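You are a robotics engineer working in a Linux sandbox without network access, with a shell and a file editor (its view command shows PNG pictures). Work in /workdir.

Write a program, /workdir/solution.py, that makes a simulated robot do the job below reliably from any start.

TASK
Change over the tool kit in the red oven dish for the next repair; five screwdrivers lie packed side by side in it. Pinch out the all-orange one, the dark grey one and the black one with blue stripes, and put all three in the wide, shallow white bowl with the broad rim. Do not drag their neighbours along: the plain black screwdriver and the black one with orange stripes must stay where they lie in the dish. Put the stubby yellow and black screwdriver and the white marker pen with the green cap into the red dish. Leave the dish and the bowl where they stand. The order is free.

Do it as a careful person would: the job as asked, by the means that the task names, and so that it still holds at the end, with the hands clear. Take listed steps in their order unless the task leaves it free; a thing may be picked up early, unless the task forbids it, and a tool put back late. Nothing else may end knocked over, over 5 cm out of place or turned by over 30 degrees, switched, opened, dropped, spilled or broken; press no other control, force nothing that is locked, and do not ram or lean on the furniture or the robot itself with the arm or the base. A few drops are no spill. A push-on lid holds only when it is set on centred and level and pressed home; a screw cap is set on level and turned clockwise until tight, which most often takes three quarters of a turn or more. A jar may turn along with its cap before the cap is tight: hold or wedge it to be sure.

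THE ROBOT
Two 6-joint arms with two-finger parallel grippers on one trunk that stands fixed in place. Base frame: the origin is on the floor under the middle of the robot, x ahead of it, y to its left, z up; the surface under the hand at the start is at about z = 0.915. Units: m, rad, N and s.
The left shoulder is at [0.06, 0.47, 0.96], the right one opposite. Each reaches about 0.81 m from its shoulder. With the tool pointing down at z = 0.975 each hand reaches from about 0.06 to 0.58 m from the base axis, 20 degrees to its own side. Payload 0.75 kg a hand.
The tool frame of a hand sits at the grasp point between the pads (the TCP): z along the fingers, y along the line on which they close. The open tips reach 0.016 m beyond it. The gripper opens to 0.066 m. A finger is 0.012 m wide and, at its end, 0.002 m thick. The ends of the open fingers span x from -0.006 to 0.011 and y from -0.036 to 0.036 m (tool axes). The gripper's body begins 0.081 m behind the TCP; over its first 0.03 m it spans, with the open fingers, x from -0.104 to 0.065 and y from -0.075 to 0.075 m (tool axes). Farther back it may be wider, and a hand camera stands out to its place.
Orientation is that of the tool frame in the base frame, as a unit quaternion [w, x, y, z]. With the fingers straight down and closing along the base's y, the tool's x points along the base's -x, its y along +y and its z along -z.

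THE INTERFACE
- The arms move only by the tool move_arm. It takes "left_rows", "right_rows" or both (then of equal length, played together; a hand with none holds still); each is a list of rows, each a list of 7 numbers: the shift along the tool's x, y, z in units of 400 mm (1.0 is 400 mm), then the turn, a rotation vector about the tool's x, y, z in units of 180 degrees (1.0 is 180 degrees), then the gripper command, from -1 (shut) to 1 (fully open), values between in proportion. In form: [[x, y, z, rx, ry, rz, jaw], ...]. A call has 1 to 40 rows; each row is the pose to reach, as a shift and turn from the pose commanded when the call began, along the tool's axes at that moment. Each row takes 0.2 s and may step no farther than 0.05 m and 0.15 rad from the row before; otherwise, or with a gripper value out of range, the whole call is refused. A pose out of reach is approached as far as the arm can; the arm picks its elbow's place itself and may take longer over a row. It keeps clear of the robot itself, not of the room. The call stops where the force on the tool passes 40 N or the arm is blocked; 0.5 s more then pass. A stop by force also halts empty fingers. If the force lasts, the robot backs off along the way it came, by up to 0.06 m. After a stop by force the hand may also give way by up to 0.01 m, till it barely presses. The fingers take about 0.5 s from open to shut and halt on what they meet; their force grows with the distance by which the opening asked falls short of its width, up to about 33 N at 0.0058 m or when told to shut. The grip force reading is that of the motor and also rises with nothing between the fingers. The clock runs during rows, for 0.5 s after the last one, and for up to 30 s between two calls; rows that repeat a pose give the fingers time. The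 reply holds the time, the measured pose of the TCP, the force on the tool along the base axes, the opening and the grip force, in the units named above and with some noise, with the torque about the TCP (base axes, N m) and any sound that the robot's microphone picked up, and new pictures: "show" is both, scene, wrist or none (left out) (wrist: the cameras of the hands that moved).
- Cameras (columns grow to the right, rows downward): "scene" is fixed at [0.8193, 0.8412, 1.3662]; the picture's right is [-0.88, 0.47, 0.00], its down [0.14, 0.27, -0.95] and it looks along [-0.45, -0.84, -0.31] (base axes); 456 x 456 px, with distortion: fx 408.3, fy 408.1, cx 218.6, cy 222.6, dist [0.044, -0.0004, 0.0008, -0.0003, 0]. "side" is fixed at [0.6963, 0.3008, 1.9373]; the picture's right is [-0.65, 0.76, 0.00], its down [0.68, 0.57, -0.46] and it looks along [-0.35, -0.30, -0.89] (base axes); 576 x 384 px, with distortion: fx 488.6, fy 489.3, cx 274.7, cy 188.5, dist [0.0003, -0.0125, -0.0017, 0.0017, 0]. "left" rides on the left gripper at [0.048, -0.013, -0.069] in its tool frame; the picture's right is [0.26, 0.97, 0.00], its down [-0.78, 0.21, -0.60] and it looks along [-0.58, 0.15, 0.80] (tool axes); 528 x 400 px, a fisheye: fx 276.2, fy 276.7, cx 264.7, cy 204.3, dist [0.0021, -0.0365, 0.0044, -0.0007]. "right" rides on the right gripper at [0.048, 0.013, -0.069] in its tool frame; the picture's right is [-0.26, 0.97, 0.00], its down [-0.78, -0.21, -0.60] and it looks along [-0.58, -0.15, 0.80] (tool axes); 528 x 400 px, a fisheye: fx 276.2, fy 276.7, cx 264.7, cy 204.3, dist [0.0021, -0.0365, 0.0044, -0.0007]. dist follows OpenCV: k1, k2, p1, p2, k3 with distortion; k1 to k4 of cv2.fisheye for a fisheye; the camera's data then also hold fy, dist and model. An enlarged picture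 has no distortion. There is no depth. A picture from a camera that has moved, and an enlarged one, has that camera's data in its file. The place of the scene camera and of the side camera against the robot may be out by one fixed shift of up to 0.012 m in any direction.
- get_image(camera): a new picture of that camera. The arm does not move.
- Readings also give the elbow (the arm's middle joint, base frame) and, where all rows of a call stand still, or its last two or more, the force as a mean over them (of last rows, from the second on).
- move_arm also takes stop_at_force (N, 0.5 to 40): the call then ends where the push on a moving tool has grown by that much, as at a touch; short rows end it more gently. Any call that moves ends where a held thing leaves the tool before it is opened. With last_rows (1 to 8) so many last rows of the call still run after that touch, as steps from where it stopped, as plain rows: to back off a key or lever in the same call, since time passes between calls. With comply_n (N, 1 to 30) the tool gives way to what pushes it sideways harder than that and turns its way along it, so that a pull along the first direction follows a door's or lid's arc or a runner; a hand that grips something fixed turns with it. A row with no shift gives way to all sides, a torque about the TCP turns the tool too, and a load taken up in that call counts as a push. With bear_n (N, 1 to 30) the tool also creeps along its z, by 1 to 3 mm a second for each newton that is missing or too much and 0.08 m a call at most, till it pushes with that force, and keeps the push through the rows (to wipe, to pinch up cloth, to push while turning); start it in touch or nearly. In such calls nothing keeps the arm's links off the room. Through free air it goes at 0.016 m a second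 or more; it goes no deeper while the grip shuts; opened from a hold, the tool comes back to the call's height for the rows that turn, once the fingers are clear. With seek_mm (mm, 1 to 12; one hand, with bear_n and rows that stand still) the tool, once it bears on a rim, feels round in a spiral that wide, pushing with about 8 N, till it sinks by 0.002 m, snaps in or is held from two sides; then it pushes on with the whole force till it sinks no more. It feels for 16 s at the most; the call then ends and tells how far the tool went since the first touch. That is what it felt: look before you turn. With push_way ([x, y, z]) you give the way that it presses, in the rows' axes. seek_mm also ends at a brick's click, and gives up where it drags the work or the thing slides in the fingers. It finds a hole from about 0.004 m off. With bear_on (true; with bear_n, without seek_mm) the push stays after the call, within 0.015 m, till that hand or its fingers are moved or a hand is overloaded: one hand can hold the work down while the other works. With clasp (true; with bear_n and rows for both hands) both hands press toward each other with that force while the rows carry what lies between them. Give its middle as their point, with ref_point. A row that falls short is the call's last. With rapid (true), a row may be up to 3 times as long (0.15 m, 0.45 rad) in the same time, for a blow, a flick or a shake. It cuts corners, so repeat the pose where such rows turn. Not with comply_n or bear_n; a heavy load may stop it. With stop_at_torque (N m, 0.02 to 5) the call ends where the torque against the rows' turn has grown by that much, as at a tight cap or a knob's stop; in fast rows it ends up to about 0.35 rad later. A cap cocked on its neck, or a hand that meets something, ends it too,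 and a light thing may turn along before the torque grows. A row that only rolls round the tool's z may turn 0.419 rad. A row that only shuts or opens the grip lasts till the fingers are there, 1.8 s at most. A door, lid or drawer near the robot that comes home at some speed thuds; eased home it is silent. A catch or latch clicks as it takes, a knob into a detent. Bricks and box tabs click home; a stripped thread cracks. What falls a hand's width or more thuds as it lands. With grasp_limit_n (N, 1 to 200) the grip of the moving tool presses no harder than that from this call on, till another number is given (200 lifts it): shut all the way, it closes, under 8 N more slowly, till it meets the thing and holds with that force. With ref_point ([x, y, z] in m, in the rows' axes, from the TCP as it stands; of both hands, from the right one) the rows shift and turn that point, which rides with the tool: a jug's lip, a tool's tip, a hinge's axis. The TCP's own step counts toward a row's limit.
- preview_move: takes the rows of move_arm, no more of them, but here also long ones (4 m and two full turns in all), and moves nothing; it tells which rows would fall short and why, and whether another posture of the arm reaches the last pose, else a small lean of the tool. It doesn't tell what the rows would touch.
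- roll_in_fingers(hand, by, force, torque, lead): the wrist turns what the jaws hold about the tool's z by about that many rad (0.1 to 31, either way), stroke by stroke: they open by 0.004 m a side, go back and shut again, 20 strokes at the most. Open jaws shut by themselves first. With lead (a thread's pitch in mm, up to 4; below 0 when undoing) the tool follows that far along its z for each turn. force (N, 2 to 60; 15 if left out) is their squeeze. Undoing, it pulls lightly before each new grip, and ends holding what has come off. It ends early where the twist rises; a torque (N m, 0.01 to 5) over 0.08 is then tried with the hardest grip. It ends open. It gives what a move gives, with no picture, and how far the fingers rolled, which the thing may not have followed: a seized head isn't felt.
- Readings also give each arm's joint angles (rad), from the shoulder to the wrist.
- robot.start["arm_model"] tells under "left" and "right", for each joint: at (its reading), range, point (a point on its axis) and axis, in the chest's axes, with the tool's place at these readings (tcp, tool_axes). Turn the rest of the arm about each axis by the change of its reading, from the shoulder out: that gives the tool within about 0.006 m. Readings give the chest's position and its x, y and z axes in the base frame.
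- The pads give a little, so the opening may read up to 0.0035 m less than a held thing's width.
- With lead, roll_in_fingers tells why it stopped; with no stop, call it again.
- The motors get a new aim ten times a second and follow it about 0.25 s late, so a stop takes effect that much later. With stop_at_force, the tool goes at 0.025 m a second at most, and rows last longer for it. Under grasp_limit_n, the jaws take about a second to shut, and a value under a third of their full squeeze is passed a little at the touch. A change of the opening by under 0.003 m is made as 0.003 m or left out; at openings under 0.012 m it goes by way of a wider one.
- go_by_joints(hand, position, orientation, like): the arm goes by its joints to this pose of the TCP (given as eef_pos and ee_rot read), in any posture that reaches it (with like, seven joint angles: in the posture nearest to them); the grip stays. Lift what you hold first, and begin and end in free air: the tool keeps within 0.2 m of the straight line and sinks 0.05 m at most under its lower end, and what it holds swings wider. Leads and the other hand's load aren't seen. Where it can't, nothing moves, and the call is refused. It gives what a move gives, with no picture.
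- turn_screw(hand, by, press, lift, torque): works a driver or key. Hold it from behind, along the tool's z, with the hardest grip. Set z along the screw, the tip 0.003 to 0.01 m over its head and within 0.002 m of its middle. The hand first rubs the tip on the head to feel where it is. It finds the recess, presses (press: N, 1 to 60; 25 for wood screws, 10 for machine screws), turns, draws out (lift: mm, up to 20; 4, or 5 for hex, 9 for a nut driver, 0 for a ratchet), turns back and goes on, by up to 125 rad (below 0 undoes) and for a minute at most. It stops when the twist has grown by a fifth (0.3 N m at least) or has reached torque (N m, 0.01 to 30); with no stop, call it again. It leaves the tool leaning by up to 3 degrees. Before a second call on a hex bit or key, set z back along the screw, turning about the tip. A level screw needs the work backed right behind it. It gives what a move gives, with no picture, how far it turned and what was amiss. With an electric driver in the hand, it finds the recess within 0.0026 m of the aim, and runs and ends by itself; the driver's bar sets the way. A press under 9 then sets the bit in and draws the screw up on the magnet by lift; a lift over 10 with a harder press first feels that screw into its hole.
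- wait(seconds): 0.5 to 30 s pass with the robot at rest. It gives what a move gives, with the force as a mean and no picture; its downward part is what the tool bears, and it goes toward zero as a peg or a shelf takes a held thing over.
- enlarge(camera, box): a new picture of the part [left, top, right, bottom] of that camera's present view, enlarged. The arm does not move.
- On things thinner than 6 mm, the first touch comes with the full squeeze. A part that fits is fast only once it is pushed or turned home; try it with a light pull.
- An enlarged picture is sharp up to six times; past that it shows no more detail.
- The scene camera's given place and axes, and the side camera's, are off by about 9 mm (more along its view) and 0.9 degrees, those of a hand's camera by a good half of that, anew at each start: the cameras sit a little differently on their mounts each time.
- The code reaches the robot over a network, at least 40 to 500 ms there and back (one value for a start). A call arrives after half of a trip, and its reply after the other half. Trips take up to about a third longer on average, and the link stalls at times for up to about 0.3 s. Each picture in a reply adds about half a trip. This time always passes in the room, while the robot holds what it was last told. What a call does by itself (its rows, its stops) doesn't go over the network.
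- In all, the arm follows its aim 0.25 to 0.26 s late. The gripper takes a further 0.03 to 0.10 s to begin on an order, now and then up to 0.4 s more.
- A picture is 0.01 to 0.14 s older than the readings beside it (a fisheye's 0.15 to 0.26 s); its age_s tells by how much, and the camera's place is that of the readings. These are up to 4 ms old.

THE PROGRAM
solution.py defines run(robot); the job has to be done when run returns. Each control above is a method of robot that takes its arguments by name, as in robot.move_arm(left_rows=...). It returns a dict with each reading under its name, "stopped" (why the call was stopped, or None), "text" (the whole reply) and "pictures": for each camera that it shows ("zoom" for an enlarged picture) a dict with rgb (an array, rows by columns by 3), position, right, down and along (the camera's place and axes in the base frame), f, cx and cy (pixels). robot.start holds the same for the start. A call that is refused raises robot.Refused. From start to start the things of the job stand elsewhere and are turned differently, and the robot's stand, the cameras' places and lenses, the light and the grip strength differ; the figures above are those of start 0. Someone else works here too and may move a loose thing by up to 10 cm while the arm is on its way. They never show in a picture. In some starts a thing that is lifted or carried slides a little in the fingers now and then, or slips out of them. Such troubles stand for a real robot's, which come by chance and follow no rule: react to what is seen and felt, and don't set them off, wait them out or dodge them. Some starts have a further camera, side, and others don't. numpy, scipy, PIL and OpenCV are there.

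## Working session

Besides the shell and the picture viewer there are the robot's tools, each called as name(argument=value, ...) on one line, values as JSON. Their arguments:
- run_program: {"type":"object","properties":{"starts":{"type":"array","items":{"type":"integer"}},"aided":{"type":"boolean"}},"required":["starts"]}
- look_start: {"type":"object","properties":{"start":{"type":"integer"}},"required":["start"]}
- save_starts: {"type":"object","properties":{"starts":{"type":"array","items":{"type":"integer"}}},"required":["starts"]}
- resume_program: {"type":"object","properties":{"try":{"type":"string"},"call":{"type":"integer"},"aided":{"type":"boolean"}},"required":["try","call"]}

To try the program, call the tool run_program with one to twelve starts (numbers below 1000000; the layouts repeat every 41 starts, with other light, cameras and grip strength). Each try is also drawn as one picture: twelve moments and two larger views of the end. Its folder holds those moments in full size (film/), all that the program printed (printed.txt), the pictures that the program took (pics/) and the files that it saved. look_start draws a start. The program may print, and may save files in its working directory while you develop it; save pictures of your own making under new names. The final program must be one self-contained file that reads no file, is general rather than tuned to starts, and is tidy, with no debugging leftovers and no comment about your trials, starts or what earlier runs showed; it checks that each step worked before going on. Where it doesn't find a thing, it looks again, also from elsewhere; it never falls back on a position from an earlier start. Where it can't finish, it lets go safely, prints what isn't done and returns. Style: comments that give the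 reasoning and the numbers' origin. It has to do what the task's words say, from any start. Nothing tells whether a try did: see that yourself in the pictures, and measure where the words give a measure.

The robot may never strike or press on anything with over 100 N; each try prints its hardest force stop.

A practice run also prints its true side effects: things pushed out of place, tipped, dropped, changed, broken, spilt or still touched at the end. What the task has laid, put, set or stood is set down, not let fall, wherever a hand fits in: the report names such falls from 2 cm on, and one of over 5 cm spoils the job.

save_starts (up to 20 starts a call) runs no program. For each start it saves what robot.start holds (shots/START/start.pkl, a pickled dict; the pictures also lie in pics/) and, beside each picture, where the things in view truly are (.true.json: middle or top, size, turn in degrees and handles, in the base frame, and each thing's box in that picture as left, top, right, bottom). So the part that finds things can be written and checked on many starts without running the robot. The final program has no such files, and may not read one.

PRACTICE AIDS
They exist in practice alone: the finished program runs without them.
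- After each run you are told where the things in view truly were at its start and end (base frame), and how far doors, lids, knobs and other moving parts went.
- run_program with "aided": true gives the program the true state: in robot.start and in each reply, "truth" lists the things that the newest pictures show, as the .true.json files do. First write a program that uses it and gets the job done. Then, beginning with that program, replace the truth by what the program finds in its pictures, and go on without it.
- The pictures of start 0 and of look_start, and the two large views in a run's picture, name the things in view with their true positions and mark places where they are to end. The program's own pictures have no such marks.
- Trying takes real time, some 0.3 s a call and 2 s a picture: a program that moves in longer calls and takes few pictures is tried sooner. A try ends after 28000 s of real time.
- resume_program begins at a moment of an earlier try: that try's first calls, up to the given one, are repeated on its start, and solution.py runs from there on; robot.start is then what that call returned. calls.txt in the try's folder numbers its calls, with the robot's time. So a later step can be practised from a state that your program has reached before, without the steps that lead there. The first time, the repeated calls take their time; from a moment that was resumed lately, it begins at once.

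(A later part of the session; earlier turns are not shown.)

```bash
cd /workdir && cat src/d_arm.py src/e_plan.py
```

```text
# ----------------------------------------------------------------------------------------------
# The arms
# ----------------------------------------------------------------------------------------------

FULL_OPENING = 0.066
# Half the dead band (rad) that friction leaves in each joint, shoulder to wrist; measured by
# reversing one joint at a time, and taken a little low so that feeding it forward cannot overshoot.
DEAD_BAND = np.array([0.003, 0.016, 0.007, 0.005, 0.004, 0.004])
TOOL_IN_FLANGE = np.array([[0.0, 0, 1], [0, 1, 0], [-1, 0, 0]])


class Setback(Exception):
    """A step has not worked."""


class Arm:
    """One arm with its gripper.  Its poses are true ones: the reading plus what pictures add."""

    def __init__(self, robot, side):
        self.robot, self.side = robot, side
        model = robot.start["arm_model"][side]
        points = np.array(model["point"])
        self.shoulder = points[1] + robot.start["chest position"]
        self.upper, self.fore, self.hand = np.linalg.norm(
            [points[3] - points[1], points[5] - points[3], model["tcp"] - points[5]], axis=1)
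        self.error = np.zeros(6)        # true pose less the reading: turn about the TCP, shift
        self.mount = np.zeros(6)        # the same for the camera on the hand, in the tool's axes
        self.jaw = FULL_OPENING
        self.load = self.hold = None    # the kind of thing in the fingers, and how they hold it
        self.snags = []                 # poses that it tried and could not get to
        self.take(robot.start)
        self.aim = self.read            # what was last commanded; rows count from it
        self.play = np.zeros(6)         # where each joint is in its dead band, -1 to 1

    def take(self, reply):
        w, x, y, z = reply[self.side + "_ee_rot"]
        self.read = (np.array(reply[self.side + "_eef_pos"]),
                     Rotation.from_quat([x, y, z, w]).as_matrix())
        self.opening = reply[self.side + "_opening"]
        self.reply = reply

    @property
    def pose(self):
        return self.read[0] + self.error[3:], turn(self.error[:3]) @ self.read[1]

    def as_read(self, position, axes):
        return position - self.error[3:], turn(-self.error[:3]) @ axes

    def camera(self, picture, mount=None):
        """The camera of a picture just taken, in the tool's axes."""
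        mount = self.mount if mount is None else mount
        position, axes = self.read
        u, _, v = np.linalg.svd(np.stack([picture[k] for k in ("right", "down", "along")], 1))
        return Camera(picture, axes.T @ (picture["position"] - position) + mount[3:],
                      turn(mount[:3]) @ axes.T @ u @ v)

    def find_mount(self, picture):
        """Measure how the camera sits on the hand from the black fingers' outlines in its picture."""
        dark = -np.minimum(picture["rgb"].max(2), 140).astype(np.float32)
        for reaches in ((30, 20, 12), (6, 4, 3)):
            outline = finger_outline(self.camera(picture), self.opening)
            # The description gives the camera's errors as about 0.5 degrees and 5 mm in all.
            self.mount = fit_outline(
                lambda x: [self.camera(picture, x).project(points) for points in outline], dark, 20,
                self.mount, np.zeros(6), np.diag(np.repeat([0.006, 0.004], 3) ** 2), reaches)[0]

    def joints(self, position, axes):
        """Heading and rise of the upper arm, bend of the elbow, and the wrist's three angles."""
        wrist = position - self.hand * axes[..., 2] - self.shoulder
        heading = heading_of(wrist)
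        span = (wrist ** 2).sum(-1) - self.upper ** 2 - self.fore ** 2
        bend = np.arccos(np.clip(span / (2 * self.upper * self.fore), -1, 1))
        rise = (np.arctan2(wrist[..., 2], np.hypot(wrist[..., 0], wrist[..., 1]))
                + np.arctan2(self.fore * np.sin(bend), self.upper + self.fore * np.cos(bend)))
        rest = euler("ZY", heading, bend - rise).swapaxes(-1, -2) @ axes @ TOOL_IN_FLANGE.T
        return np.stack([heading, rise, bend, np.arctan2(rest[..., 1, 0], -rest[..., 2, 0]),
                         np.arccos(np.clip(rest[..., 0, 0], -1, 1)),
                         np.arctan2(rest[..., 0, 1], rest[..., 0, 2])], -1)

    def pose_at(self, joints):
        heading, rise, bend, *wrist = joints.T
        axes = euler("ZY", heading, bend - rise) @ euler("XYX", *wrist) @ TOOL_IN_FLANGE
        return (self.shoulder + self.upper * direction(heading, rise)
                + self.fore * direction(heading, rise - bend) + self.hand * axes[..., 2]), axes

    def strain(self, position, axes):
        """0 for an easy pose, 1 at the limit of the arm, more beyond it."""
        _, _, bend, twist, pitch, roll = self.joints(*self.as_read(position, axes)).T
        # With the elbow bent by under 0.25 rad the arm is within 5 mm of being stretched out, and
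        # below about 0.6 rad the joints' friction alone can read as 40 N and stop a move.
        # The wrist's pitch ends at 2.2 rad, its rolls at 3.05; at a pitch of 0 it flips over.
        return np.max([(0.85 - bend) / 0.6, (pitch - 1.95) / 0.2, (0.6 - pitch) / 0.3,
                       (np.abs(roll) - 2.5) / 0.35, (np.abs(twist) - 1.5) / 0.6, 0 * bend], axis=0)

    def above(self, position, axes, height):
        """The place that much higher, drawn in where the arm would have to stretch for it."""
        wrist = self.as_read(position, axes)[0] - self.hand * axes[:, 2] - self.shoulder
        reach = max(np.linalg.norm(wrist) + 0.002, 0.92 * (self.upper + self.fore))
        room = np.sqrt(max(reach ** 2 - (wrist[2] + height) ** 2, 0))
        return position + height * UP - max(np.hypot(*wrist[:2]) - room, 0) * direction(heading_of(wrist))

    def send(self, positions, axes, **options):
        """Command these poses, in rows within the robot's limits.  False if it stopped the call."""
        positions = np.r_[[self.aim[0]], positions]
        turns = Rotation.from_matrix(np.r_[[self.aim[1]], axes])
        count = np.maximum(np.linalg.norm(np.diff(positions, axis=0), axis=1) / 0.048,
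                           (turns[:-1].inv() * turns[1:]).magnitude() / 0.14).astype(int) + 1
        due, rows = np.r_[0, count.cumsum()], np.arange(1, count.sum() + 1)
        positions, axes = interp1d(due, positions, axis=0)(rows), Slerp(due, turns)(rows).as_matrix()
        for first in range(0, len(positions), 20):      # 20 rows turn by well under half a turn
            p, r = positions[first:first + 20], axes[first:first + 20]
            rows = np.c_[(p - self.aim[0]) @ self.aim[1] / 0.4, rotvec(self.aim[1].T @ r) / np.pi,
                         np.full(len(p), 2 * self.jaw / FULL_OPENING - 1)]
            self.take(self.robot.move_arm(**{self.side + "_rows": rows.tolist()}, **options))
            self.aim = p[-1], r[-1]
            if self.reply["stopped"]:
                self.aim, self.play = self.read, np.zeros(6)
            if self.is_bereft():
                raise Setback(f"the {self.load.name} slipped out")
            if self.reply["stopped"]:
                return False
        return True

    def is_bereft(self):
        """Whether the fingers have closed up where they should hold something."""
        return self.load is not None and self.opening < 0.001

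    def swing(self, position, axes, step, feed):
        """Go to a pose (as read) with all joints turning evenly, which keeps them in their ranges.

        Over some centimetres that is a straight line; a long way is kept from sagging.  Where a
        joint reverses, its dead band is taken up too.
        """
        before = self.joints(*self.read)
        change, lag = self.joints(position, axes) - before, self.joints(*self.aim) - before
        rows = int(max(np.linalg.norm(position - self.read[0]) / step, np.abs(change).max() / 0.11)) + 1
        way, leans = self.pose_at(before + np.outer(np.arange(1, rows + 1) / rows, change))
        way[:, 2] = np.maximum(way[:, 2], min(self.read[0][2], position[2]))
        play, aims = self.play, []
        for joints in self.joints(way, leans):
            play = np.clip(play + (joints - before) / 0.002, -1, 1)
            aims.append(joints + lag + feed * DEAD_BAND * (play - self.play))
            before = joints
        self.play = play
        return self.send(*self.pose_at(np.array(aims)))

    def move(self, position, axes, step=0.03, within=0.03):
        """Go to a true pose, in rows of this step, and correct till the reading is that near it."""
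        miss = np.inf
        for feed in (1, 0.8, 0.5, 0.3):
            # Friction alone can stop a move by force; unlike a thing, it lets the next one get on.
            whole = self.swing(*self.as_read(position, axes), step, feed)
            before, off = miss, self.pose[0] - position
            miss = np.linalg.norm(off)
            if miss < (within if whole else 0.012):
                return
            # Where a correction gains nothing, another would only press harder on what is below.
            if miss > max(0.8 * before, before - 0.01) and (miss > 0.012 or off[2] > 0.7 * miss):
                break
        if miss > max(within, 0.012):
            self.snags.append((position, axes))
            raise Setback(f"the {self.side} hand did not get to its place")

    def set_jaw(self, opening):
        self.jaw = float(np.clip(opening, 0, FULL_OPENING))
        for _ in range(3):      # a stop by force halts the fingers too
            if self.send(self.aim[0][None], self.aim[1][None]):
                break

    def viewpoint(self, place, distance):
        """The pose that shows a place from that far, as upright as the arm's reach allows.

        The middle of the camera's free view, above the fingertips, is 8 degrees off the fingers.
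        """
        lean = np.radians(np.arange(0, 56, 5))
        axes = euler("ZY", heading_of(place - self.shoulder), -lean) @ DOWNWARD
        position = place - axes @ [-0.14 * distance, 0, distance]
        best = (4 * self.strain(position, axes) ** 2 + lean).argmin()
        return position[best], axes[best]


# ----------------------------------------------------------------------------------------------
# Planning: where the hand fits, and where a thing comes to rest
# ----------------------------------------------------------------------------------------------

def ground(dish, bowl, xy):
    """Height of the bare top, dish or bowl at these places."""
    # The dish's wall leans out by 12 mm and is 4 mm thick; a handle juts 29 mm from each end.
    out = outside_rim(dish, xy)
    along, across = np.moveaxis(np.abs(in_dish_axes(dish, xy)), -1, 0)
    handle = (along < DISH_HALF[0] + 0.029) & (across < 0.068)
    wall = np.interp(out, [-0.018, -0.011, 0], [DISH_FLOOR, DISH_FLOOR + 0.007, DISH_RIM])
    well = np.interp(np.linalg.norm(xy[..., :2] - bowl, axis=-1), *BOWL_PROFILE, right=TOP)
    return np.maximum(np.where((out < 0.004) | handle, wall, TOP), well)


def level_at(ahead, floor, slope):
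    """Height of the centre of mass at which a thing, lowered at this slope, first touches.

    ahead are stations counted from that centre, floor the lowest that the axis can be at each.
    """
    return (floor - np.multiply.outer(np.tan(slope), ahead)).max(-1)


def settle(ahead, floor):
    """The slope at which the centre of mass gets lowest, and its height then."""
    slopes = np.radians(np.arange(-24, 25, 2))
    levels = np.stack([level_at(ahead, floor, slope) for slope in slopes], -1)
    return slopes[levels.argmin(-1)], levels.min(-1)


class Relief:
    """The height of all that is known to stand on the top, in a square round some place."""
    CELL = 0.001
    HALF = 0.27
    MARGINS = (0, 2, 4, 7, 11, 16)      # mm

    def __init__(self, centre, dish, bowl, things):
        self.corner = centre[:2] - self.HALF
        line = np.arange(0, 2 * self.HALF, self.CELL)
        xy = self.corner + np.stack(np.meshgrid(line, line, indexing="ij"), -1)
        height = ground(dish, bowl, xy)
        for kind, lie in things.items():
            flat = lie.axis[:2]
            station = (xy - lie.butt[:2]) @ flat / max(flat @ flat, 0.05)
            aside = np.linalg.norm(xy - lie.at(station)[..., :2], axis=-1)
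            rise = kind.radius(station) ** 2 - aside ** 2
            crest = lie.butt[2] + station * lie.axis[2] + np.sqrt(np.abs(rise))
            covered = (rise > 0) & (station > 0) & (station < kind.length)
            height = np.where(covered, np.maximum(height, crest), height)
        self.height = height.astype(np.float32)
        self.grown = []
        for margin in self.MARGINS:
            disc = cv2.getStructuringElement(cv2.MORPH_ELLIPSE, (2 * margin + 1,) * 2)
            self.grown.append(np.maximum(self.height + margin * 0.001,
                                         cv2.dilate(self.height, disc)))

    def cells(self, points):
        index = np.clip(np.rint((points[..., :2] - self.corner) / self.CELL).astype(int),
                        0, len(self.height) - 1)
        return index[..., 0], index[..., 1]

    def room(self, points):
        """How many of the margins each point keeps; 0 if it is inside something."""
        cells = self.cells(points)
        return sum(points[..., 2] > grown[cells] for grown in self.grown)

    def floor_under(self, kind, middle, heading, spare=0.0):
        """Stations counted from the centre of mass, and the lowest that the axis can be at each."""
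        station = np.linspace(0, kind.length, 36)
        radius = kind.radius(station)[:, None]
        angle = np.radians([-80, -55, -28, 0, 28, 55, 80])
        ahead = station - kind.balance
        points = (middle[:, None, None] + ahead[:, None, None] * direction(heading)[:, None, None]
                  + ((radius + spare) * np.sin(angle))[..., None]
                  * direction(heading + np.pi / 2)[:, None, None])
        return ahead, (self.height[self.cells(points)] + radius * np.cos(angle)).max(-1)


FINGER_SKIN = np.concatenate([FINGER[:4] + share * (FINGER[4:] - FINGER[:4])
                              for share in (0, 0.12, 0.25, 0.4, 0.6, 0.8, 1)])
FINGER_SKIN = np.concatenate([FINGER_SKIN, (FINGER_SKIN[1::4] + FINGER_SKIN[3::4]) / 2])


def crowding(relief, position, axes, opening):
    """Cost of how near the hand comes to other things in each pose.

    The fingertips are placed to about 2 mm; farther back the hand's unknown lean adds to that.
    """
    cost = 0
    for points, prices in ((fingers(FINGER_SKIN, opening), (14, 5, 1, 0, 0, 0, 0)),
                           (fingers(KNUCKLE, opening), (90, 30, 12, 5, 2, 0.5, 0)),
                           (HAND, (120, 60, 25, 10, 4, 1, 0))):
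        placed = position[:, None] + points @ axes.swapaxes(1, 2)
        price = np.array(prices)[relief.room(placed)]
        cost = cost + price.max(1) + price.mean(1)
    return cost


def strain_cost(arm, position, axes):
    """Cost of how hard each pose is for the arm; one like a pose that has failed is shunned."""
    strain = arm.strain(position, axes)
    cost = np.where(strain < 1, 6 * strain ** 2, np.inf)
    for at, leaning in arm.snags:
        cost += 20 * ((np.linalg.norm(position - at, axis=1) < 0.05)
                      & (np.linalg.norm(rotvec(axes @ leaning.T), axis=1) < 0.35))
    return cost


def thing_axes(heading, slope, roll):
    """Axes whose x is the thing's axis and whose z is up, rolled about the thing."""
    return euler("ZYX", heading, -slope, roll)


@dataclass
class Hold:
    """A thing in the fingers: its axes (see thing_axes) and its butt, in the tool's axes."""
    axes: np.ndarray
    butt: np.ndarray
    width: float        # of the thing between the pads

    def tool_pose(self, butt, axes):
        tool = axes @ self.axes.T
        return butt - tool @ self.butt, tool

    def lie(self, position, axes):
        return Lie(position + axes @ self.butt, axes @ self.axes[:, 0])

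    def gap(self, kind, points):
        """Least distance from the thing's surface to these points (tool axes)."""
        q = (points - self.butt) @ self.axes
        beyond = q[:, 0] - np.clip(q[:, 0], 0, kind.length)
        aside = np.hypot(q[:, 1], q[:, 2]) - kind.radius(q[:, 0])
        return np.where(beyond == 0, aside, np.hypot(beyond, np.maximum(aside, 0))).min()


def make_hold(kind, station, pitch, flipped, share):
    """The fingers lean toward the butt by pitch; the camera is over the tip unless flipped."""
    tool = euler("YZ", pitch, np.pi * (not flipped)) @ DOWNWARD
    # At its full share the axis is pinched 9 mm above the fingertips, or as deep as leaves them
    # 2.5 mm over the floor.  A screwdriver rests on its collar, so its shaft is a quarter lower.
    height = max(kind.radii) * (1 if kind.radius(station) > 0.005 else 0.78)
    depth = min(0.009, (height - 0.0025 - 0.005 * abs(np.sin(pitch))) / np.cos(pitch))
    pinch = np.array([PADS[0], 0, 0.016 - share * depth])
    width = 2 * kind.radius(station + np.array([-0.009, 0, 0.009])).max()
    return Hold(tool.T, pinch - station * tool.T[:, 0], width)


@dataclass
class Spots:
    """Ways to set a thing down: where its butt is and its axes at the release, with a cost."""
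    butt: np.ndarray
    axes: np.ndarray
    cost: np.ndarray


def spots_from(relief, kind, middle, heading, cost, spare, keep=260):
    """Let the thing settle at each place, and list releases at and near that resting pose."""
    ahead, floor = relief.floor_under(kind, middle, heading)
    slope, level = settle(ahead, floor)
    wide = relief.floor_under(kind, middle, heading, spare)[1]
    cost = cost + 500 * (level - level.min()) + 200 * (level_at(ahead, wide, slope) - level)
    best = np.argsort(cost)[:keep]
    i, tip, lift, roll = grid(best, np.radians([-15, -10, -5, 0, 5]), [0, 0.007],
                              np.radians(np.arange(-30, 31, 10)))
    release = level_at(ahead, floor[i], slope[i] + tip) + lift
    axes = thing_axes(heading[i], slope[i] + tip, roll)
    butt = np.c_[middle[i, :2], release] - kind.balance * axes[:, :, 0]
    sink = release - level[i]
    return Spots(butt, axes, cost[i] + 250 * sink + 15000 * sink ** 2 + 3 * roll ** 2)


def bowl_spots(relief, kind, bowl, aside):
    """The handle goes down into the well, as far across as leaves least of the shaft outside."""
    heading, back, side = grid(np.radians(np.arange(0, 360, 10)), np.arange(0.02, 0.061, 0.01),
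                               np.arange(-0.04, 0.041, 0.01))
    middle = (np.r_[bowl, 0] + (kind.balance - back)[:, None] * direction(heading)
              + side[:, None] * direction(heading + np.pi / 2))
    cost = 100 * (0.06 - back) + 100 * np.abs(np.abs(side) - aside)
    return spots_from(relief, kind, middle, heading, cost, 0.002, keep=1000)


def dish_spots(relief, kind, dish, source):
    """Flat on the dish's floor, in the half nearer the source: the other is kept for the next thing."""
    heading, along, across = grid(dish[2] + np.radians(np.arange(0, 360, 15)),
                                  np.arange(-0.11, 0.111, 0.02), np.arange(-0.075, 0.076, 0.0125))
    middle = (np.r_[dish[:2], 0] + along[:, None] * direction(dish[2])
              + across[:, None] * direction(dish[2] + np.pi / 2))
    cost = 40 * np.abs(along - 0.06 * np.sign(in_dish_axes(dish, source)[0]))
    return spots_from(relief, kind, middle, heading, cost, 0.016, keep=400)


@dataclass
class Move:
    """A pose of the tool at which it takes a thing or lets go of it, with the fingers this open."""
    cost: float
    position: np.ndarray = None
    axes: np.ndarray = None
    opening: float = None
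    hold: Hold = None


def best_release(arm, relief, hold, spots, planned=None):
    """The cheapest of the spots for this hold; a release that was planned before is kept to."""
    position, axes = hold.tool_pose(spots.butt, spots.axes)
    span = np.linalg.norm(position - arm.hand * axes[:, :, 2] - arm.shoulder, axis=1)
    near = np.flatnonzero(span < arm.upper + arm.fore + 0.01)
    if not len(near):
        return Move(np.inf)
    cost = spots.cost[near] + strain_cost(arm, position[near], axes[near])
    if planned:
        cost += (5 * np.linalg.norm(rotvec(axes[near] @ planned.axes.T), axis=1)
                 + 30 * np.linalg.norm(position[near] - planned.position, axis=1))
    order = np.argsort(cost)[:1500]
    near, opening = near[order], hold.width + 0.012
    cost = cost[order] + crowding(relief, position[near], axes[near], opening)
    best = near[cost.argmin()]
    return Move(cost.min(), position[best], axes[best], opening, hold)


def best_grasp(arm, relief, hold, lie):
    """The cheapest roll about the thing, and opening, with which to take it in this hold."""
    roll, spare = grid(np.radians(np.arange(-36, 37, 6)), [0.010, 0.006, 0.003, 0.001])
    position, axes = hold.tool_pose(
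        lie.butt, thing_axes(heading_of(lie.axis), np.arcsin(lie.axis[2]), roll))
    opening = hold.width + 2 * spare
    cost = (np.interp(spare, [0.001, 0.003, 0.006, 0.010], [12, 6, 1.5, 0]) + 8 * roll ** 2
            + strain_cost(arm, position, axes))
    # The camera sees the pads 30 degrees off the fingers; at a flat angle it measures less well.
    cost += 14 * ramp(np.arccos(-axes[:, 2] @ direction(np.pi, np.radians(60))), 0.65, 1.2)
    if np.isfinite(cost.min()):
        cost = cost + crowding(relief, position, axes, opening)
    best = cost.argmin()
    return Move(cost[best], position[best], axes[best], opening[best], hold)


def grasps(arm, relief, kind, lie):
    """The best grasp for each way to hold the thing."""
    for station, price in kind.grips:
        for pitch, flipped in zip(*grid(np.radians(np.arange(-45, 46, 5)), [False, True])):
            options = []
            for share, shallow in ((1, 0), (0.6, 4)):
                hold = make_hold(kind, station, pitch, flipped, share)
                # Only the pads may touch the thing: not the camera, nor a finger's flank.
                if (hold.gap(kind, HAND) > 0.010
                        and hold.gap(kind, fingers(FINGER_SKIN, hold.width)) > -0.001):
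                    options.append(best_grasp(arm, relief, hold, lie))
                    options[-1].cost += price + shallow + 3 * pitch ** 2
            if options:
                yield min(options, key=lambda move: move.cost)


def best_transfer(arms, source, kind, lie, goal, spots):
    """The arm, grasp and release that cost least together; source and goal are Reliefs."""
    best = (np.inf, None, None, None)
    if len(spots.cost):
        options = [(grasp, arm) for arm in arms for grasp in grasps(arm, source, kind, lie)]
        for grasp, arm in sorted(options, key=lambda option: option[0].cost):
            if grasp.cost + spots.cost.min() >= best[0]:
                break
            release = best_release(arm, goal, grasp.hold, spots)
            if grasp.cost + release.cost < best[0]:
                best = (grasp.cost + release.cost, arm, grasp, release)
    return best
```

```bash
cd /workdir && cat src/f_find.py
```

```text
# ----------------------------------------------------------------------------------------------
# Finding things
# ----------------------------------------------------------------------------------------------

def fill_hull(mask, pixels):
    cv2.fillConvexPoly(mask, cv2.convexHull(np.rint(pixels).astype(np.int32)), 1)


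class View:
    """A hand camera's picture as layers to search in.  What the hand hides is NaN."""

    def __init__(self, in_tool, opening):
        self.in_tool = in_tool      # the camera in the tool's axes
        self.camera = None          # and in the base frame, once the hand's true pose is known
        rgb = in_tool.picture["rgb"].astype(np.float32)
        row, column = np.indices(rgb.shape[:2])
        # The image circle ends one focal length from the centre; the rail fills the lowest sixth.
        hidden = np.hypot(column - in_tool.centre[0], row - in_tool.centre[1]) > 1.02 * in_tool.focal[0]
        hand = (row > len(rgb) * 5 / 6).astype(np.uint8)
        for part in (FINGER, np.r_[FINGER[4:], KNUCKLE, [[0.022, 0.04, -0.06]]]):
            for corners in np.split(fingers(part, opening), 2):
                fill_hull(hand, in_tool.project(corners))
        hidden |= cv2.dilate(hand, np.ones((7, 7))) > 0
        hue, saturation, value = cv2.split(cv2.cvtColor(rgb, cv2.COLOR_RGB2HSV))
        light = np.percentile(value[~hidden], 85)       # as bright as the cream top
        value /= light

        def tint(low, high, least):
            return (ramp(hue, low - 4, low) * ramp(hue, high + 4, high)
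                    * ramp(saturation, least - 0.12, least) * ramp(value, 0.15, 0.3))

        # The limits hold 96% of each thing's pixels over the range of light and colour cast.
        red, green, blue = cv2.split(rgb)
        self.layers = {
            "orange": tint(10, 26, 0.56), "yellow": tint(36, 58, 0.58),
            "green": ramp((green - np.maximum(red, blue)) / light, 0.015, 0.06),
            "blue": tint(175, 220, 0.28) * ramp(value, 0.28, 0.4),
            "dark": ramp(value, 0.66, 0.48) * ramp(saturation * value, 0.3, 0.2),
            "dim": ramp(value, 0.8, 0.55),
            "pale": ramp(value, 0.35, 0.5) * ramp(saturation, 0.5, 0.4),
            "value": value, "log": np.log(rgb + 15), "ink": -np.log(rgb.min(2) + 15),
            # The rim's red against the cream glaze; the second part keeps orange out.
            "unred": green - red + 0.7 * np.maximum(green - blue, 0),
            "white": blue, "whiteness": blue / (np.maximum(red, green) + 1)}
        self.veil = np.where(hidden, np.nan, 0).astype(np.float32)

    def seen_from(self, read, error):
        """The camera in the base frame, for a hand's reading and its error."""
        return self.in_tool.moved(turn(error[:3]) @ read[1], read[0] + error[3:], np.zeros(3))

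    def hidden_by(self, kind, lie, spare):
        """The pixels that a thing covers, if it were thicker all round by spare."""
        mask = np.zeros(self.veil.shape, np.uint8)
        axes = thing_axes(heading_of(lie.axis), np.arcsin(lie.axis[2]), 0)
        for ends in zip(kind.stations, kind.stations[1:]):
            station, angle = grid(np.linspace(*ends, 3), np.arange(12) * np.pi / 6)
            ring = (kind.radius(station) + spare)[:, None] * direction(angle)[:, :2]
            points = lie.butt + np.c_[station, ring] @ axes.T
            if (unit(points - self.camera.position) @ self.camera.axes[:, 2]).min() > 0.1:
                fill_hull(mask, self.camera.project(points))
        return mask > 0

    def without(self, mask):
        """The same view with more of it hidden."""
        view = copy(self)
        view.veil = np.where(mask, np.nan, self.veil)
        return view

    def beside(self, dish, inside):
        """Only what is seen through the dish's opening, or only what is seen past the dish."""
        if inside:
            opening = self.covered(dish_rim(dish)).astype(np.uint8)
            return self.without(cv2.erode(opening, np.ones((7, 7))) == 0)
        along, across = grid([-1, 1], [-1, 1])
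        handles = (np.r_[dish[:2], DISH_RIM] + np.outer(along, (DISH_HALF[0] + 0.025) * direction(dish[2]))
                   + np.outer(across, 0.06 * direction(dish[2] + np.pi / 2)))
        return self.without(self.covered(np.r_[dish_rim(dish), handles]))

    def covered(self, points):
        """The pixels that the hull of these points covers."""
        hull = ConvexHull(points[:, :2]).vertices
        ring = interp1d(np.arange(len(hull) + 1), points[np.r_[hull, hull[0]]], axis=0)
        pixels = self.camera.project(ring(np.arange(0, len(hull), 0.2)))
        return cv2.fillPoly(np.zeros(self.veil.shape, np.uint8), [np.rint(pixels).astype(np.int32)], 1) > 0

    def shows_well(self, points):
        """Whether the top is seen finely enough there: by 2.6 mm a pixel, even where foreshortened."""
        offset = self.camera.position - points
        return (offset ** 2).sum(-1) / self.camera.focal[0] < 0.0026 * offset[..., 2]

    def layer(self, name):
        return (self.layers[name].T + self.veil.T).T

    def read(self, name, points):
        pixels = self.camera.project(points)
        return (sample(self.layers[name], pixels).T + sample(self.veil, pixels).T).T

    def plan(self, layer, height, cell, half):
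        """The picture laid flat at some height round the camera: the cells' places, and the layer."""
        line = np.arange(-half, half, cell)
        points = np.stack(np.meshgrid(*(line + c for c in self.camera.position[:2]), height,
                                      indexing="ij"), -1)[:, :, 0]
        return points[..., :2], self.read(layer, points)


def best_fit(image, kernel):
    """The cell round which the image is most like the kernel, and how much so."""
    match = cv2.filter2D(np.nan_to_num(image), -1, kernel.astype(np.float32),
                         borderType=cv2.BORDER_CONSTANT)
    return np.unravel_index(match.argmax(), match.shape), match.max()


def kernel_places(cell, half):
    line = np.arange(-round(half / cell), round(half / cell) + 1) * cell
    return np.stack(np.meshgrid(line, line, indexing="ij"), -1)


def spot_dish(view):
    """Rough place of the dish: a red ring of its size, round something pale.  None if not seen."""
    xy, unred = view.plan("unred", DISH_RIM, 0.003, 0.55)
    # The hand's unknown lean stretches the flat picture by some per cent, so the red is spread.
    red = cv2.dilate(np.nan_to_num(ramp(unred, -25, -50)), np.ones((9, 9)))
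    pale = view.plan("pale", DISH_RIM, 0.003, 0.55)[1]
    image = red - 0.5 * np.nan_to_num(pale) * (1 - red)
    found = []
    for heading in np.radians(np.arange(-180, 0, 10)):
        out = outside_rim(np.array([0, 0, heading]), kernel_places(0.003, 0.2))
        ring, inside = np.abs(out - 0.003) < 0.004, np.abs(out + 0.03) < 0.008
        cell, match = best_fit(image, ring / ring.sum() - inside / inside.sum())
        found.append((match, *xy[cell], heading))
    return np.array(max(found)[1:]) if max(found)[0] > 0.55 else None


def spot_bowl(view, dish):
    """Rough place of the bowl: a broad ring that is whiter than the top round it."""
    xy, whiteness = view.plan("whiteness", BOWL_RIM, 0.003, 0.55)
    pale = view.plan("pale", BOWL_RIM, 0.003, 0.55)[1] > 0.5
    clear = pale & (outside_rim(dish, xy) > 0.005)
    if clear.sum() < 1000:
        return None
    # The glaze is bluer than the top by 0.08 to 0.15 of the red.
    white = np.clip((whiteness - np.percentile(whiteness[clear], 35)) / 0.04 - 1, -1, 1)
    image = np.where(clear, white, np.where(np.isnan(whiteness), 0, -0.5)).astype(np.float32)
    radius = np.linalg.norm(kernel_places(0.003, 0.14), axis=-1) - BOWL_RADIUS
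    rim, around = np.abs(radius + 0.018) < 0.012, np.abs(radius - 0.016) < 0.01
    cell, match = best_fit(image, rim / rim.sum() - 0.6 * around / around.sum())
    return xy[cell] if match > 0.6 else None


class Pattern:
    """Where a kind of thing shows its outline and its colours, as probes round its axis."""
    WEIGHTS = np.array([0.5, 0.2, 0.08, 0.22])      # outline, paint, mark, rest

    def __init__(self, kind):
        self.kind = kind

        def sides(first, last, count):
            return [(s, kind.radius(s), 0, a) for s in np.linspace(first, last, count) for a in (0, 180)]

        def end(station, radius, rounding, angles):
            inward = -rounding * np.sign(np.sin(np.radians(angles[0])))
            return [(station + inward, radius - rounding, rounding, a) for a in angles]

        def area(first, last, count, shares):
            station, share = grid(np.linspace(first, last, count), shares)
            return np.c_[station, share * kind.radius(station), np.zeros((len(share), 2))]

        # A probe: the station and radius of a ring round the axis, a further step outward from
        # it, and the direction of both in the picture (0 across the thing, 90 toward its tip).
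        thick = max(kind.radii)
        if kind is PEN:
            self.edges = (sides(0.094, 0.128, 6) + sides(0.004, 0.004, 1)
                          + end(0.135, thick, 0.002, (45, 70, 90, 110, 135))
                          + end(0, 0.0075, 0.002, (225, 250, 270, 290, 315)))
            self.paint = area(0.096, 0.128, 6, [-0.6, 0, 0.6])
            self.mark = area(-0.002, 0.006, 3, [-0.6, 0, 0.6])
            self.rest = area(0.018, 0.076, 10, [-0.7, 0.7])
        else:
            handle = kind.stations[5]
            self.edges = (sides(0.2 * handle, 0.55 * handle, 3) + sides(0.66 * handle, 0.9 * handle, 4)
                          + end(-0.001, thick, 0.6 * thick, (205, 230, 255, 285, 310, 335))
                          + end(handle, 0.85 * thick, 0.6 * thick, (20, 35, 50, 130, 145, 160)))
            self.paint = area(0.08 * handle, 0.94 * handle, 9, [-0.7, 0, 0.7])
            self.mark = area(0.15 * handle, 0.45 * handle, 3, np.linspace(-0.9, 0.9, 11))
            self.rest = area(handle + 0.012, kind.length - 0.004, 8, [-1.8, -0.6, 0, 0.6, 1.8])
        self.edges = np.array(self.edges, float)
        self.middle = self.paint[:, 0].mean()

    def evidence(self, view, butt, axis, slack=0.0):
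        """For each pose: how well the outline, the paint, the mark and the rest fit (-1 to 1), and
        what share of each is in sight.  The outline may be off by slack."""
        kind, axis = self.kind, axis[:, None]

        def place(probes):
            station, radius, step, angle = probes.T[..., None]
            centre = butt[:, None] + station * axis
            sight = unit(centre - view.camera.position)
            across = unit(np.cross(axis, sight))
            way = np.cos(np.radians(angle)) * across + np.sin(np.radians(angle)) * np.cross(sight, across)
            return centre + radius * unit(way - (way * axis).sum(-1, keepdims=True) * axis) + step * way, way

        # An edge is smeared over up to 5 px, and 2.5 px are 0.009 of the distance.
        points, outward = place(self.edges)
        blur = slack + 0.0005 + 0.008 * np.linalg.norm(points - view.camera.position, axis=-1, keepdims=True)
        # Paint is darker than the ground in some colour, by a factor of 2 (0.7 in ink) or more.
        contrast = view.read("ink", points - blur * outward) - view.read("ink", points + blur * outward)
        outline = np.clip(contrast / 0.55, -0.3, 1.3) - 0.3

        points = place(self.paint)[0]
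        paint = view.read(kind.paint, points)
        if kind.mark:
            ribbed = self.paint[:, 0] < self.mark[:, 0].max() + 0.015
            paint = np.maximum(paint, ribbed * view.read(kind.mark, points))

        # Ribs cover a fifth to a half of their stretch, and no handle has another one's ribs.
        points = place(self.mark)[0]
        mark = view.read(kind.mark, points) - 0.06 if kind.mark else 0.06
        for other in {"orange", "blue"} - {kind.mark}:
            mark = mark - view.read(other, points) * (kind.paint == "dark")

        points = place(self.rest)[0]
        if kind is PEN:
            rest = 2 * view.read("pale", points) - 1
        else:
            # A shaft differs, in some colour, from the pale ground on both its sides.
            line = view.read("log", points).reshape(len(butt), -1, 5, 3)
            left, middle, right = line[:, :, :1], line[:, :, 1:4], line[:, :, 4:]
            apart = np.minimum(np.abs(middle - left).max(3), np.abs(middle - right).max(3)).mean(2)
            pale = view.read("pale", points).reshape(len(butt), -1, 5)[:, :, ::4].min(2)
            rest = 1.6 * pale * ramp(apart, 0.02, 0.17) - 0.6

        parts = outline, 2 * paint - 1, mark, rest
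        seen = np.array([np.isfinite(part).mean(1) for part in parts])
        fit = np.array([np.nan_to_num(part).mean(1) for part in parts]) / np.maximum(seen, 0.01)
        fit[2] = np.clip(fit[2] / 0.06, -1, 1)
        return fit, seen

    def score(self, view, butt, axis, slack=0.0):
        fit, seen = self.evidence(view, butt, axis, slack)
        return self.WEIGHTS @ (fit * seen)

    def judge(self, view, alone, lie, strict):
        """The pose's score, or 0 if the view does not bear it out; alone hides the other things.

        A thing that is expected there need only look about right.  Elsewhere each part must be in
        sight and fit, or a print on the towel or a test lead's probe might pass for it.
        """
        fit, seen = (part[:, 0] for part in self.evidence(alone, lie.butt[None], lie.axis[None]))
        score = self.WEIGHTS @ (fit * seen)
        good = fit[1] > 0.4 and score > max(0.15, 0.25 * self.WEIGHTS @ seen)
        if strict:
            # The stubby and the pen lie free, with their whole outline to show; the others are packed.
            least = (0.5, 0.7, 0.3, -0.2) if self.kind in TO_DISH else (-1, 0.7, 0.3, 0.2)
            in_sight = self.evidence(view, lie.butt[None], lie.axis[None])[1].min() > 0.7
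            good = good and in_sight and (fit > least).all() and seen.min() > 0.4
        return score if good else 0

    def shade(self, view, lie):
        """How light the handle is, against the top."""
        station, across = grid(np.linspace(0.15, 0.85, 15) * self.kind.stations[5], np.linspace(-0.5, 0.5, 7))
        aside = unit(np.cross(lie.axis, lie.at(self.middle) - view.camera.position))
        return np.nanmean(view.read("value", lie.at(station) + np.outer(across * self.kind.radius(station), aside)))

    def refine(self, view, lie, sure):
        """The best pose within about 1 cm of this one, whose height is good to about sure (m)."""
        point, heading, slope = lie.at(self.middle), heading_of(lie.axis), np.arcsin(lie.axis[2])
        # Sliding along the line of sight changes only the size, so it is the third way to move.
        # The last two turn the thing; they are given as the shift at 5 cm from the middle.
        sight = unit(point - view.camera.position)
        ways = np.array([direction(heading), direction(heading + np.pi / 2), sight])
        wide = np.stack(grid(0.003 * np.arange(-3, 4), 0.002 * np.arange(-5, 6), 0,
                             0.002 * np.arange(-4, 5), 0), 1)
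        near = np.stack(grid(*[[0, -1, 1]] * 5), 1)
        best = np.zeros(5)
        for moves in (wide, 0.0015 * near, 0.001 * near, 0.001 * near, 0.0005 * near):
            x = best + moves
            axis = direction(heading + x[:, 3] / 0.05, slope + x[:, 4] / 0.05)
            butt = point + x[:, :3] @ ways - self.middle * axis
            i = (self.score(view, butt, axis) - 150 * (x[:, [0, 1, 3]] ** 2).sum(1)
                 - 0.02 * ((x[:, 2] * sight[2]) ** 2 + (2 * x[:, 4]) ** 2) / sure ** 2).argmax()
            best = x[i]
        return Lie(butt[i], axis[i])

    def in_fingers(self, view, pose, hold):
        """The hold as the view shows it, and its score: between pads a thing can only slide and pivot."""
        near = np.stack(grid(*[[0, -1, 1]] * 3), 1)
        best = np.zeros(3)      # the slide along it and across it, and the pivot as a shift at 5 cm
        for moves in (np.stack(grid(0.004 * np.arange(-8, 9), 0, 0.003 * np.arange(-32, 33)), 1),
                      0.002 * near, 0.0015 * near, 0.001 * near, 0.001 * near):
            x = best + moves
            pivot = turn(np.outer(x[:, 2] / 0.05, [0, 1, 0]))
            axes = pivot @ hold.axes
            butt = PADS + pivot @ (hold.butt - PADS) + x[:, :1] * axes[:, :, 0] + x[:, 1:2] * axes[:, :, 2]
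            score = self.score(view, pose[0] + butt @ pose[1].T, axes[:, :, 0] @ pose[1].T)
            # Unless the picture is clearly for it, the thing is taken not to have moved.
            i = (score - 0.2 * (1 - np.exp(-(x[:, 0] / 0.012) ** 2 - (x[:, 2] / 0.007) ** 2))
                 - 0.02 * (x[:, 1] / 0.002) ** 2).argmax()
            best = x[i]
        return Hold(axes[i], butt[i], hold.width), score[i]

    def resting(self, view, dish, bowl, point, heading):
        """Butts and axes of the thing at rest, with its middle in line with these points."""
        kind, sight = self.kind, point - view.camera.position
        station = np.linspace(0, kind.length, 14)
        for _ in range(2):
            line = point[:, None] + (station - self.middle)[:, None] * direction(heading)[:, None]
            slope, level = settle(station - kind.balance, ground(dish, bowl, line) + kind.radius(station))
            height = level + (self.middle - kind.balance) * np.sin(slope)
            point = point + sight * ((height - point[:, 2]) / sight[:, 2])[:, None]
        axis = direction(heading, slope)
        return point - self.middle * axis, axis

    def search(self, view, dish, bowl, is_free):
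        """The poses in this view that look most like the thing, with its middle where is_free."""
        kind, height = self.kind, TOP + 0.022
        xy, paint = view.plan(kind.paint, height, 0.004, 0.4)
        seeds = cv2.blur(np.nan_to_num(paint), (3, 3)) > 0.5
        if kind.mark and kind is not PEN:
            mark = np.nan_to_num(view.plan(kind.mark, height, 0.004, 0.4)[1])
            seeds &= cv2.dilate(mark, np.ones((13, 13))) > 0.5
        # A thing has pale ground near it; the floor and the robot's own base have not.
        seeds &= cv2.blur(np.nan_to_num(view.plan("pale", height, 0.004, 0.4)[1]), (41, 41)) > 0.15
        seeds &= view.shows_well(np.dstack([xy, np.full(seeds.shape, height)])) & is_free(xy)
        xy = xy[::2, ::2][seeds[::2, ::2]]
        if not len(xy):
            return []
        i, heading = grid(np.arange(len(xy)), np.radians(np.arange(0, 360, 10)))
        butt, axis = self.resting(view, dish, bowl, np.c_[xy[i], np.full(len(i), height)], heading)
        score, middle = self.score(view, butt, axis, 0.003), butt + self.middle * axis
        found = []
        while len(found) < 8 and score.max() > 0.15:
            best = score.argmax()
            lie = self.refine(view, Lie(butt[best], axis[best]), 0.003)
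            again = self.resting(view, dish, bowl, lie.at([self.middle]), heading_of(lie.axis[None]))
            found.append(self.refine(view, Lie(again[0][0], again[1][0]), 0.003))
            for tried in (Lie(butt[best], axis[best]), found[-1]):
                apart = np.linalg.norm(np.cross(middle - tried.at(self.middle), tried.axis), axis=1)
                near = np.linalg.norm(middle - tried.at(self.middle), axis=1) < 0.025
                score[near & (apart < 0.012) & (axis @ tried.axis > 0.96)] = -1
        return [lie for lie in found if is_free(lie.at(self.middle))]
```

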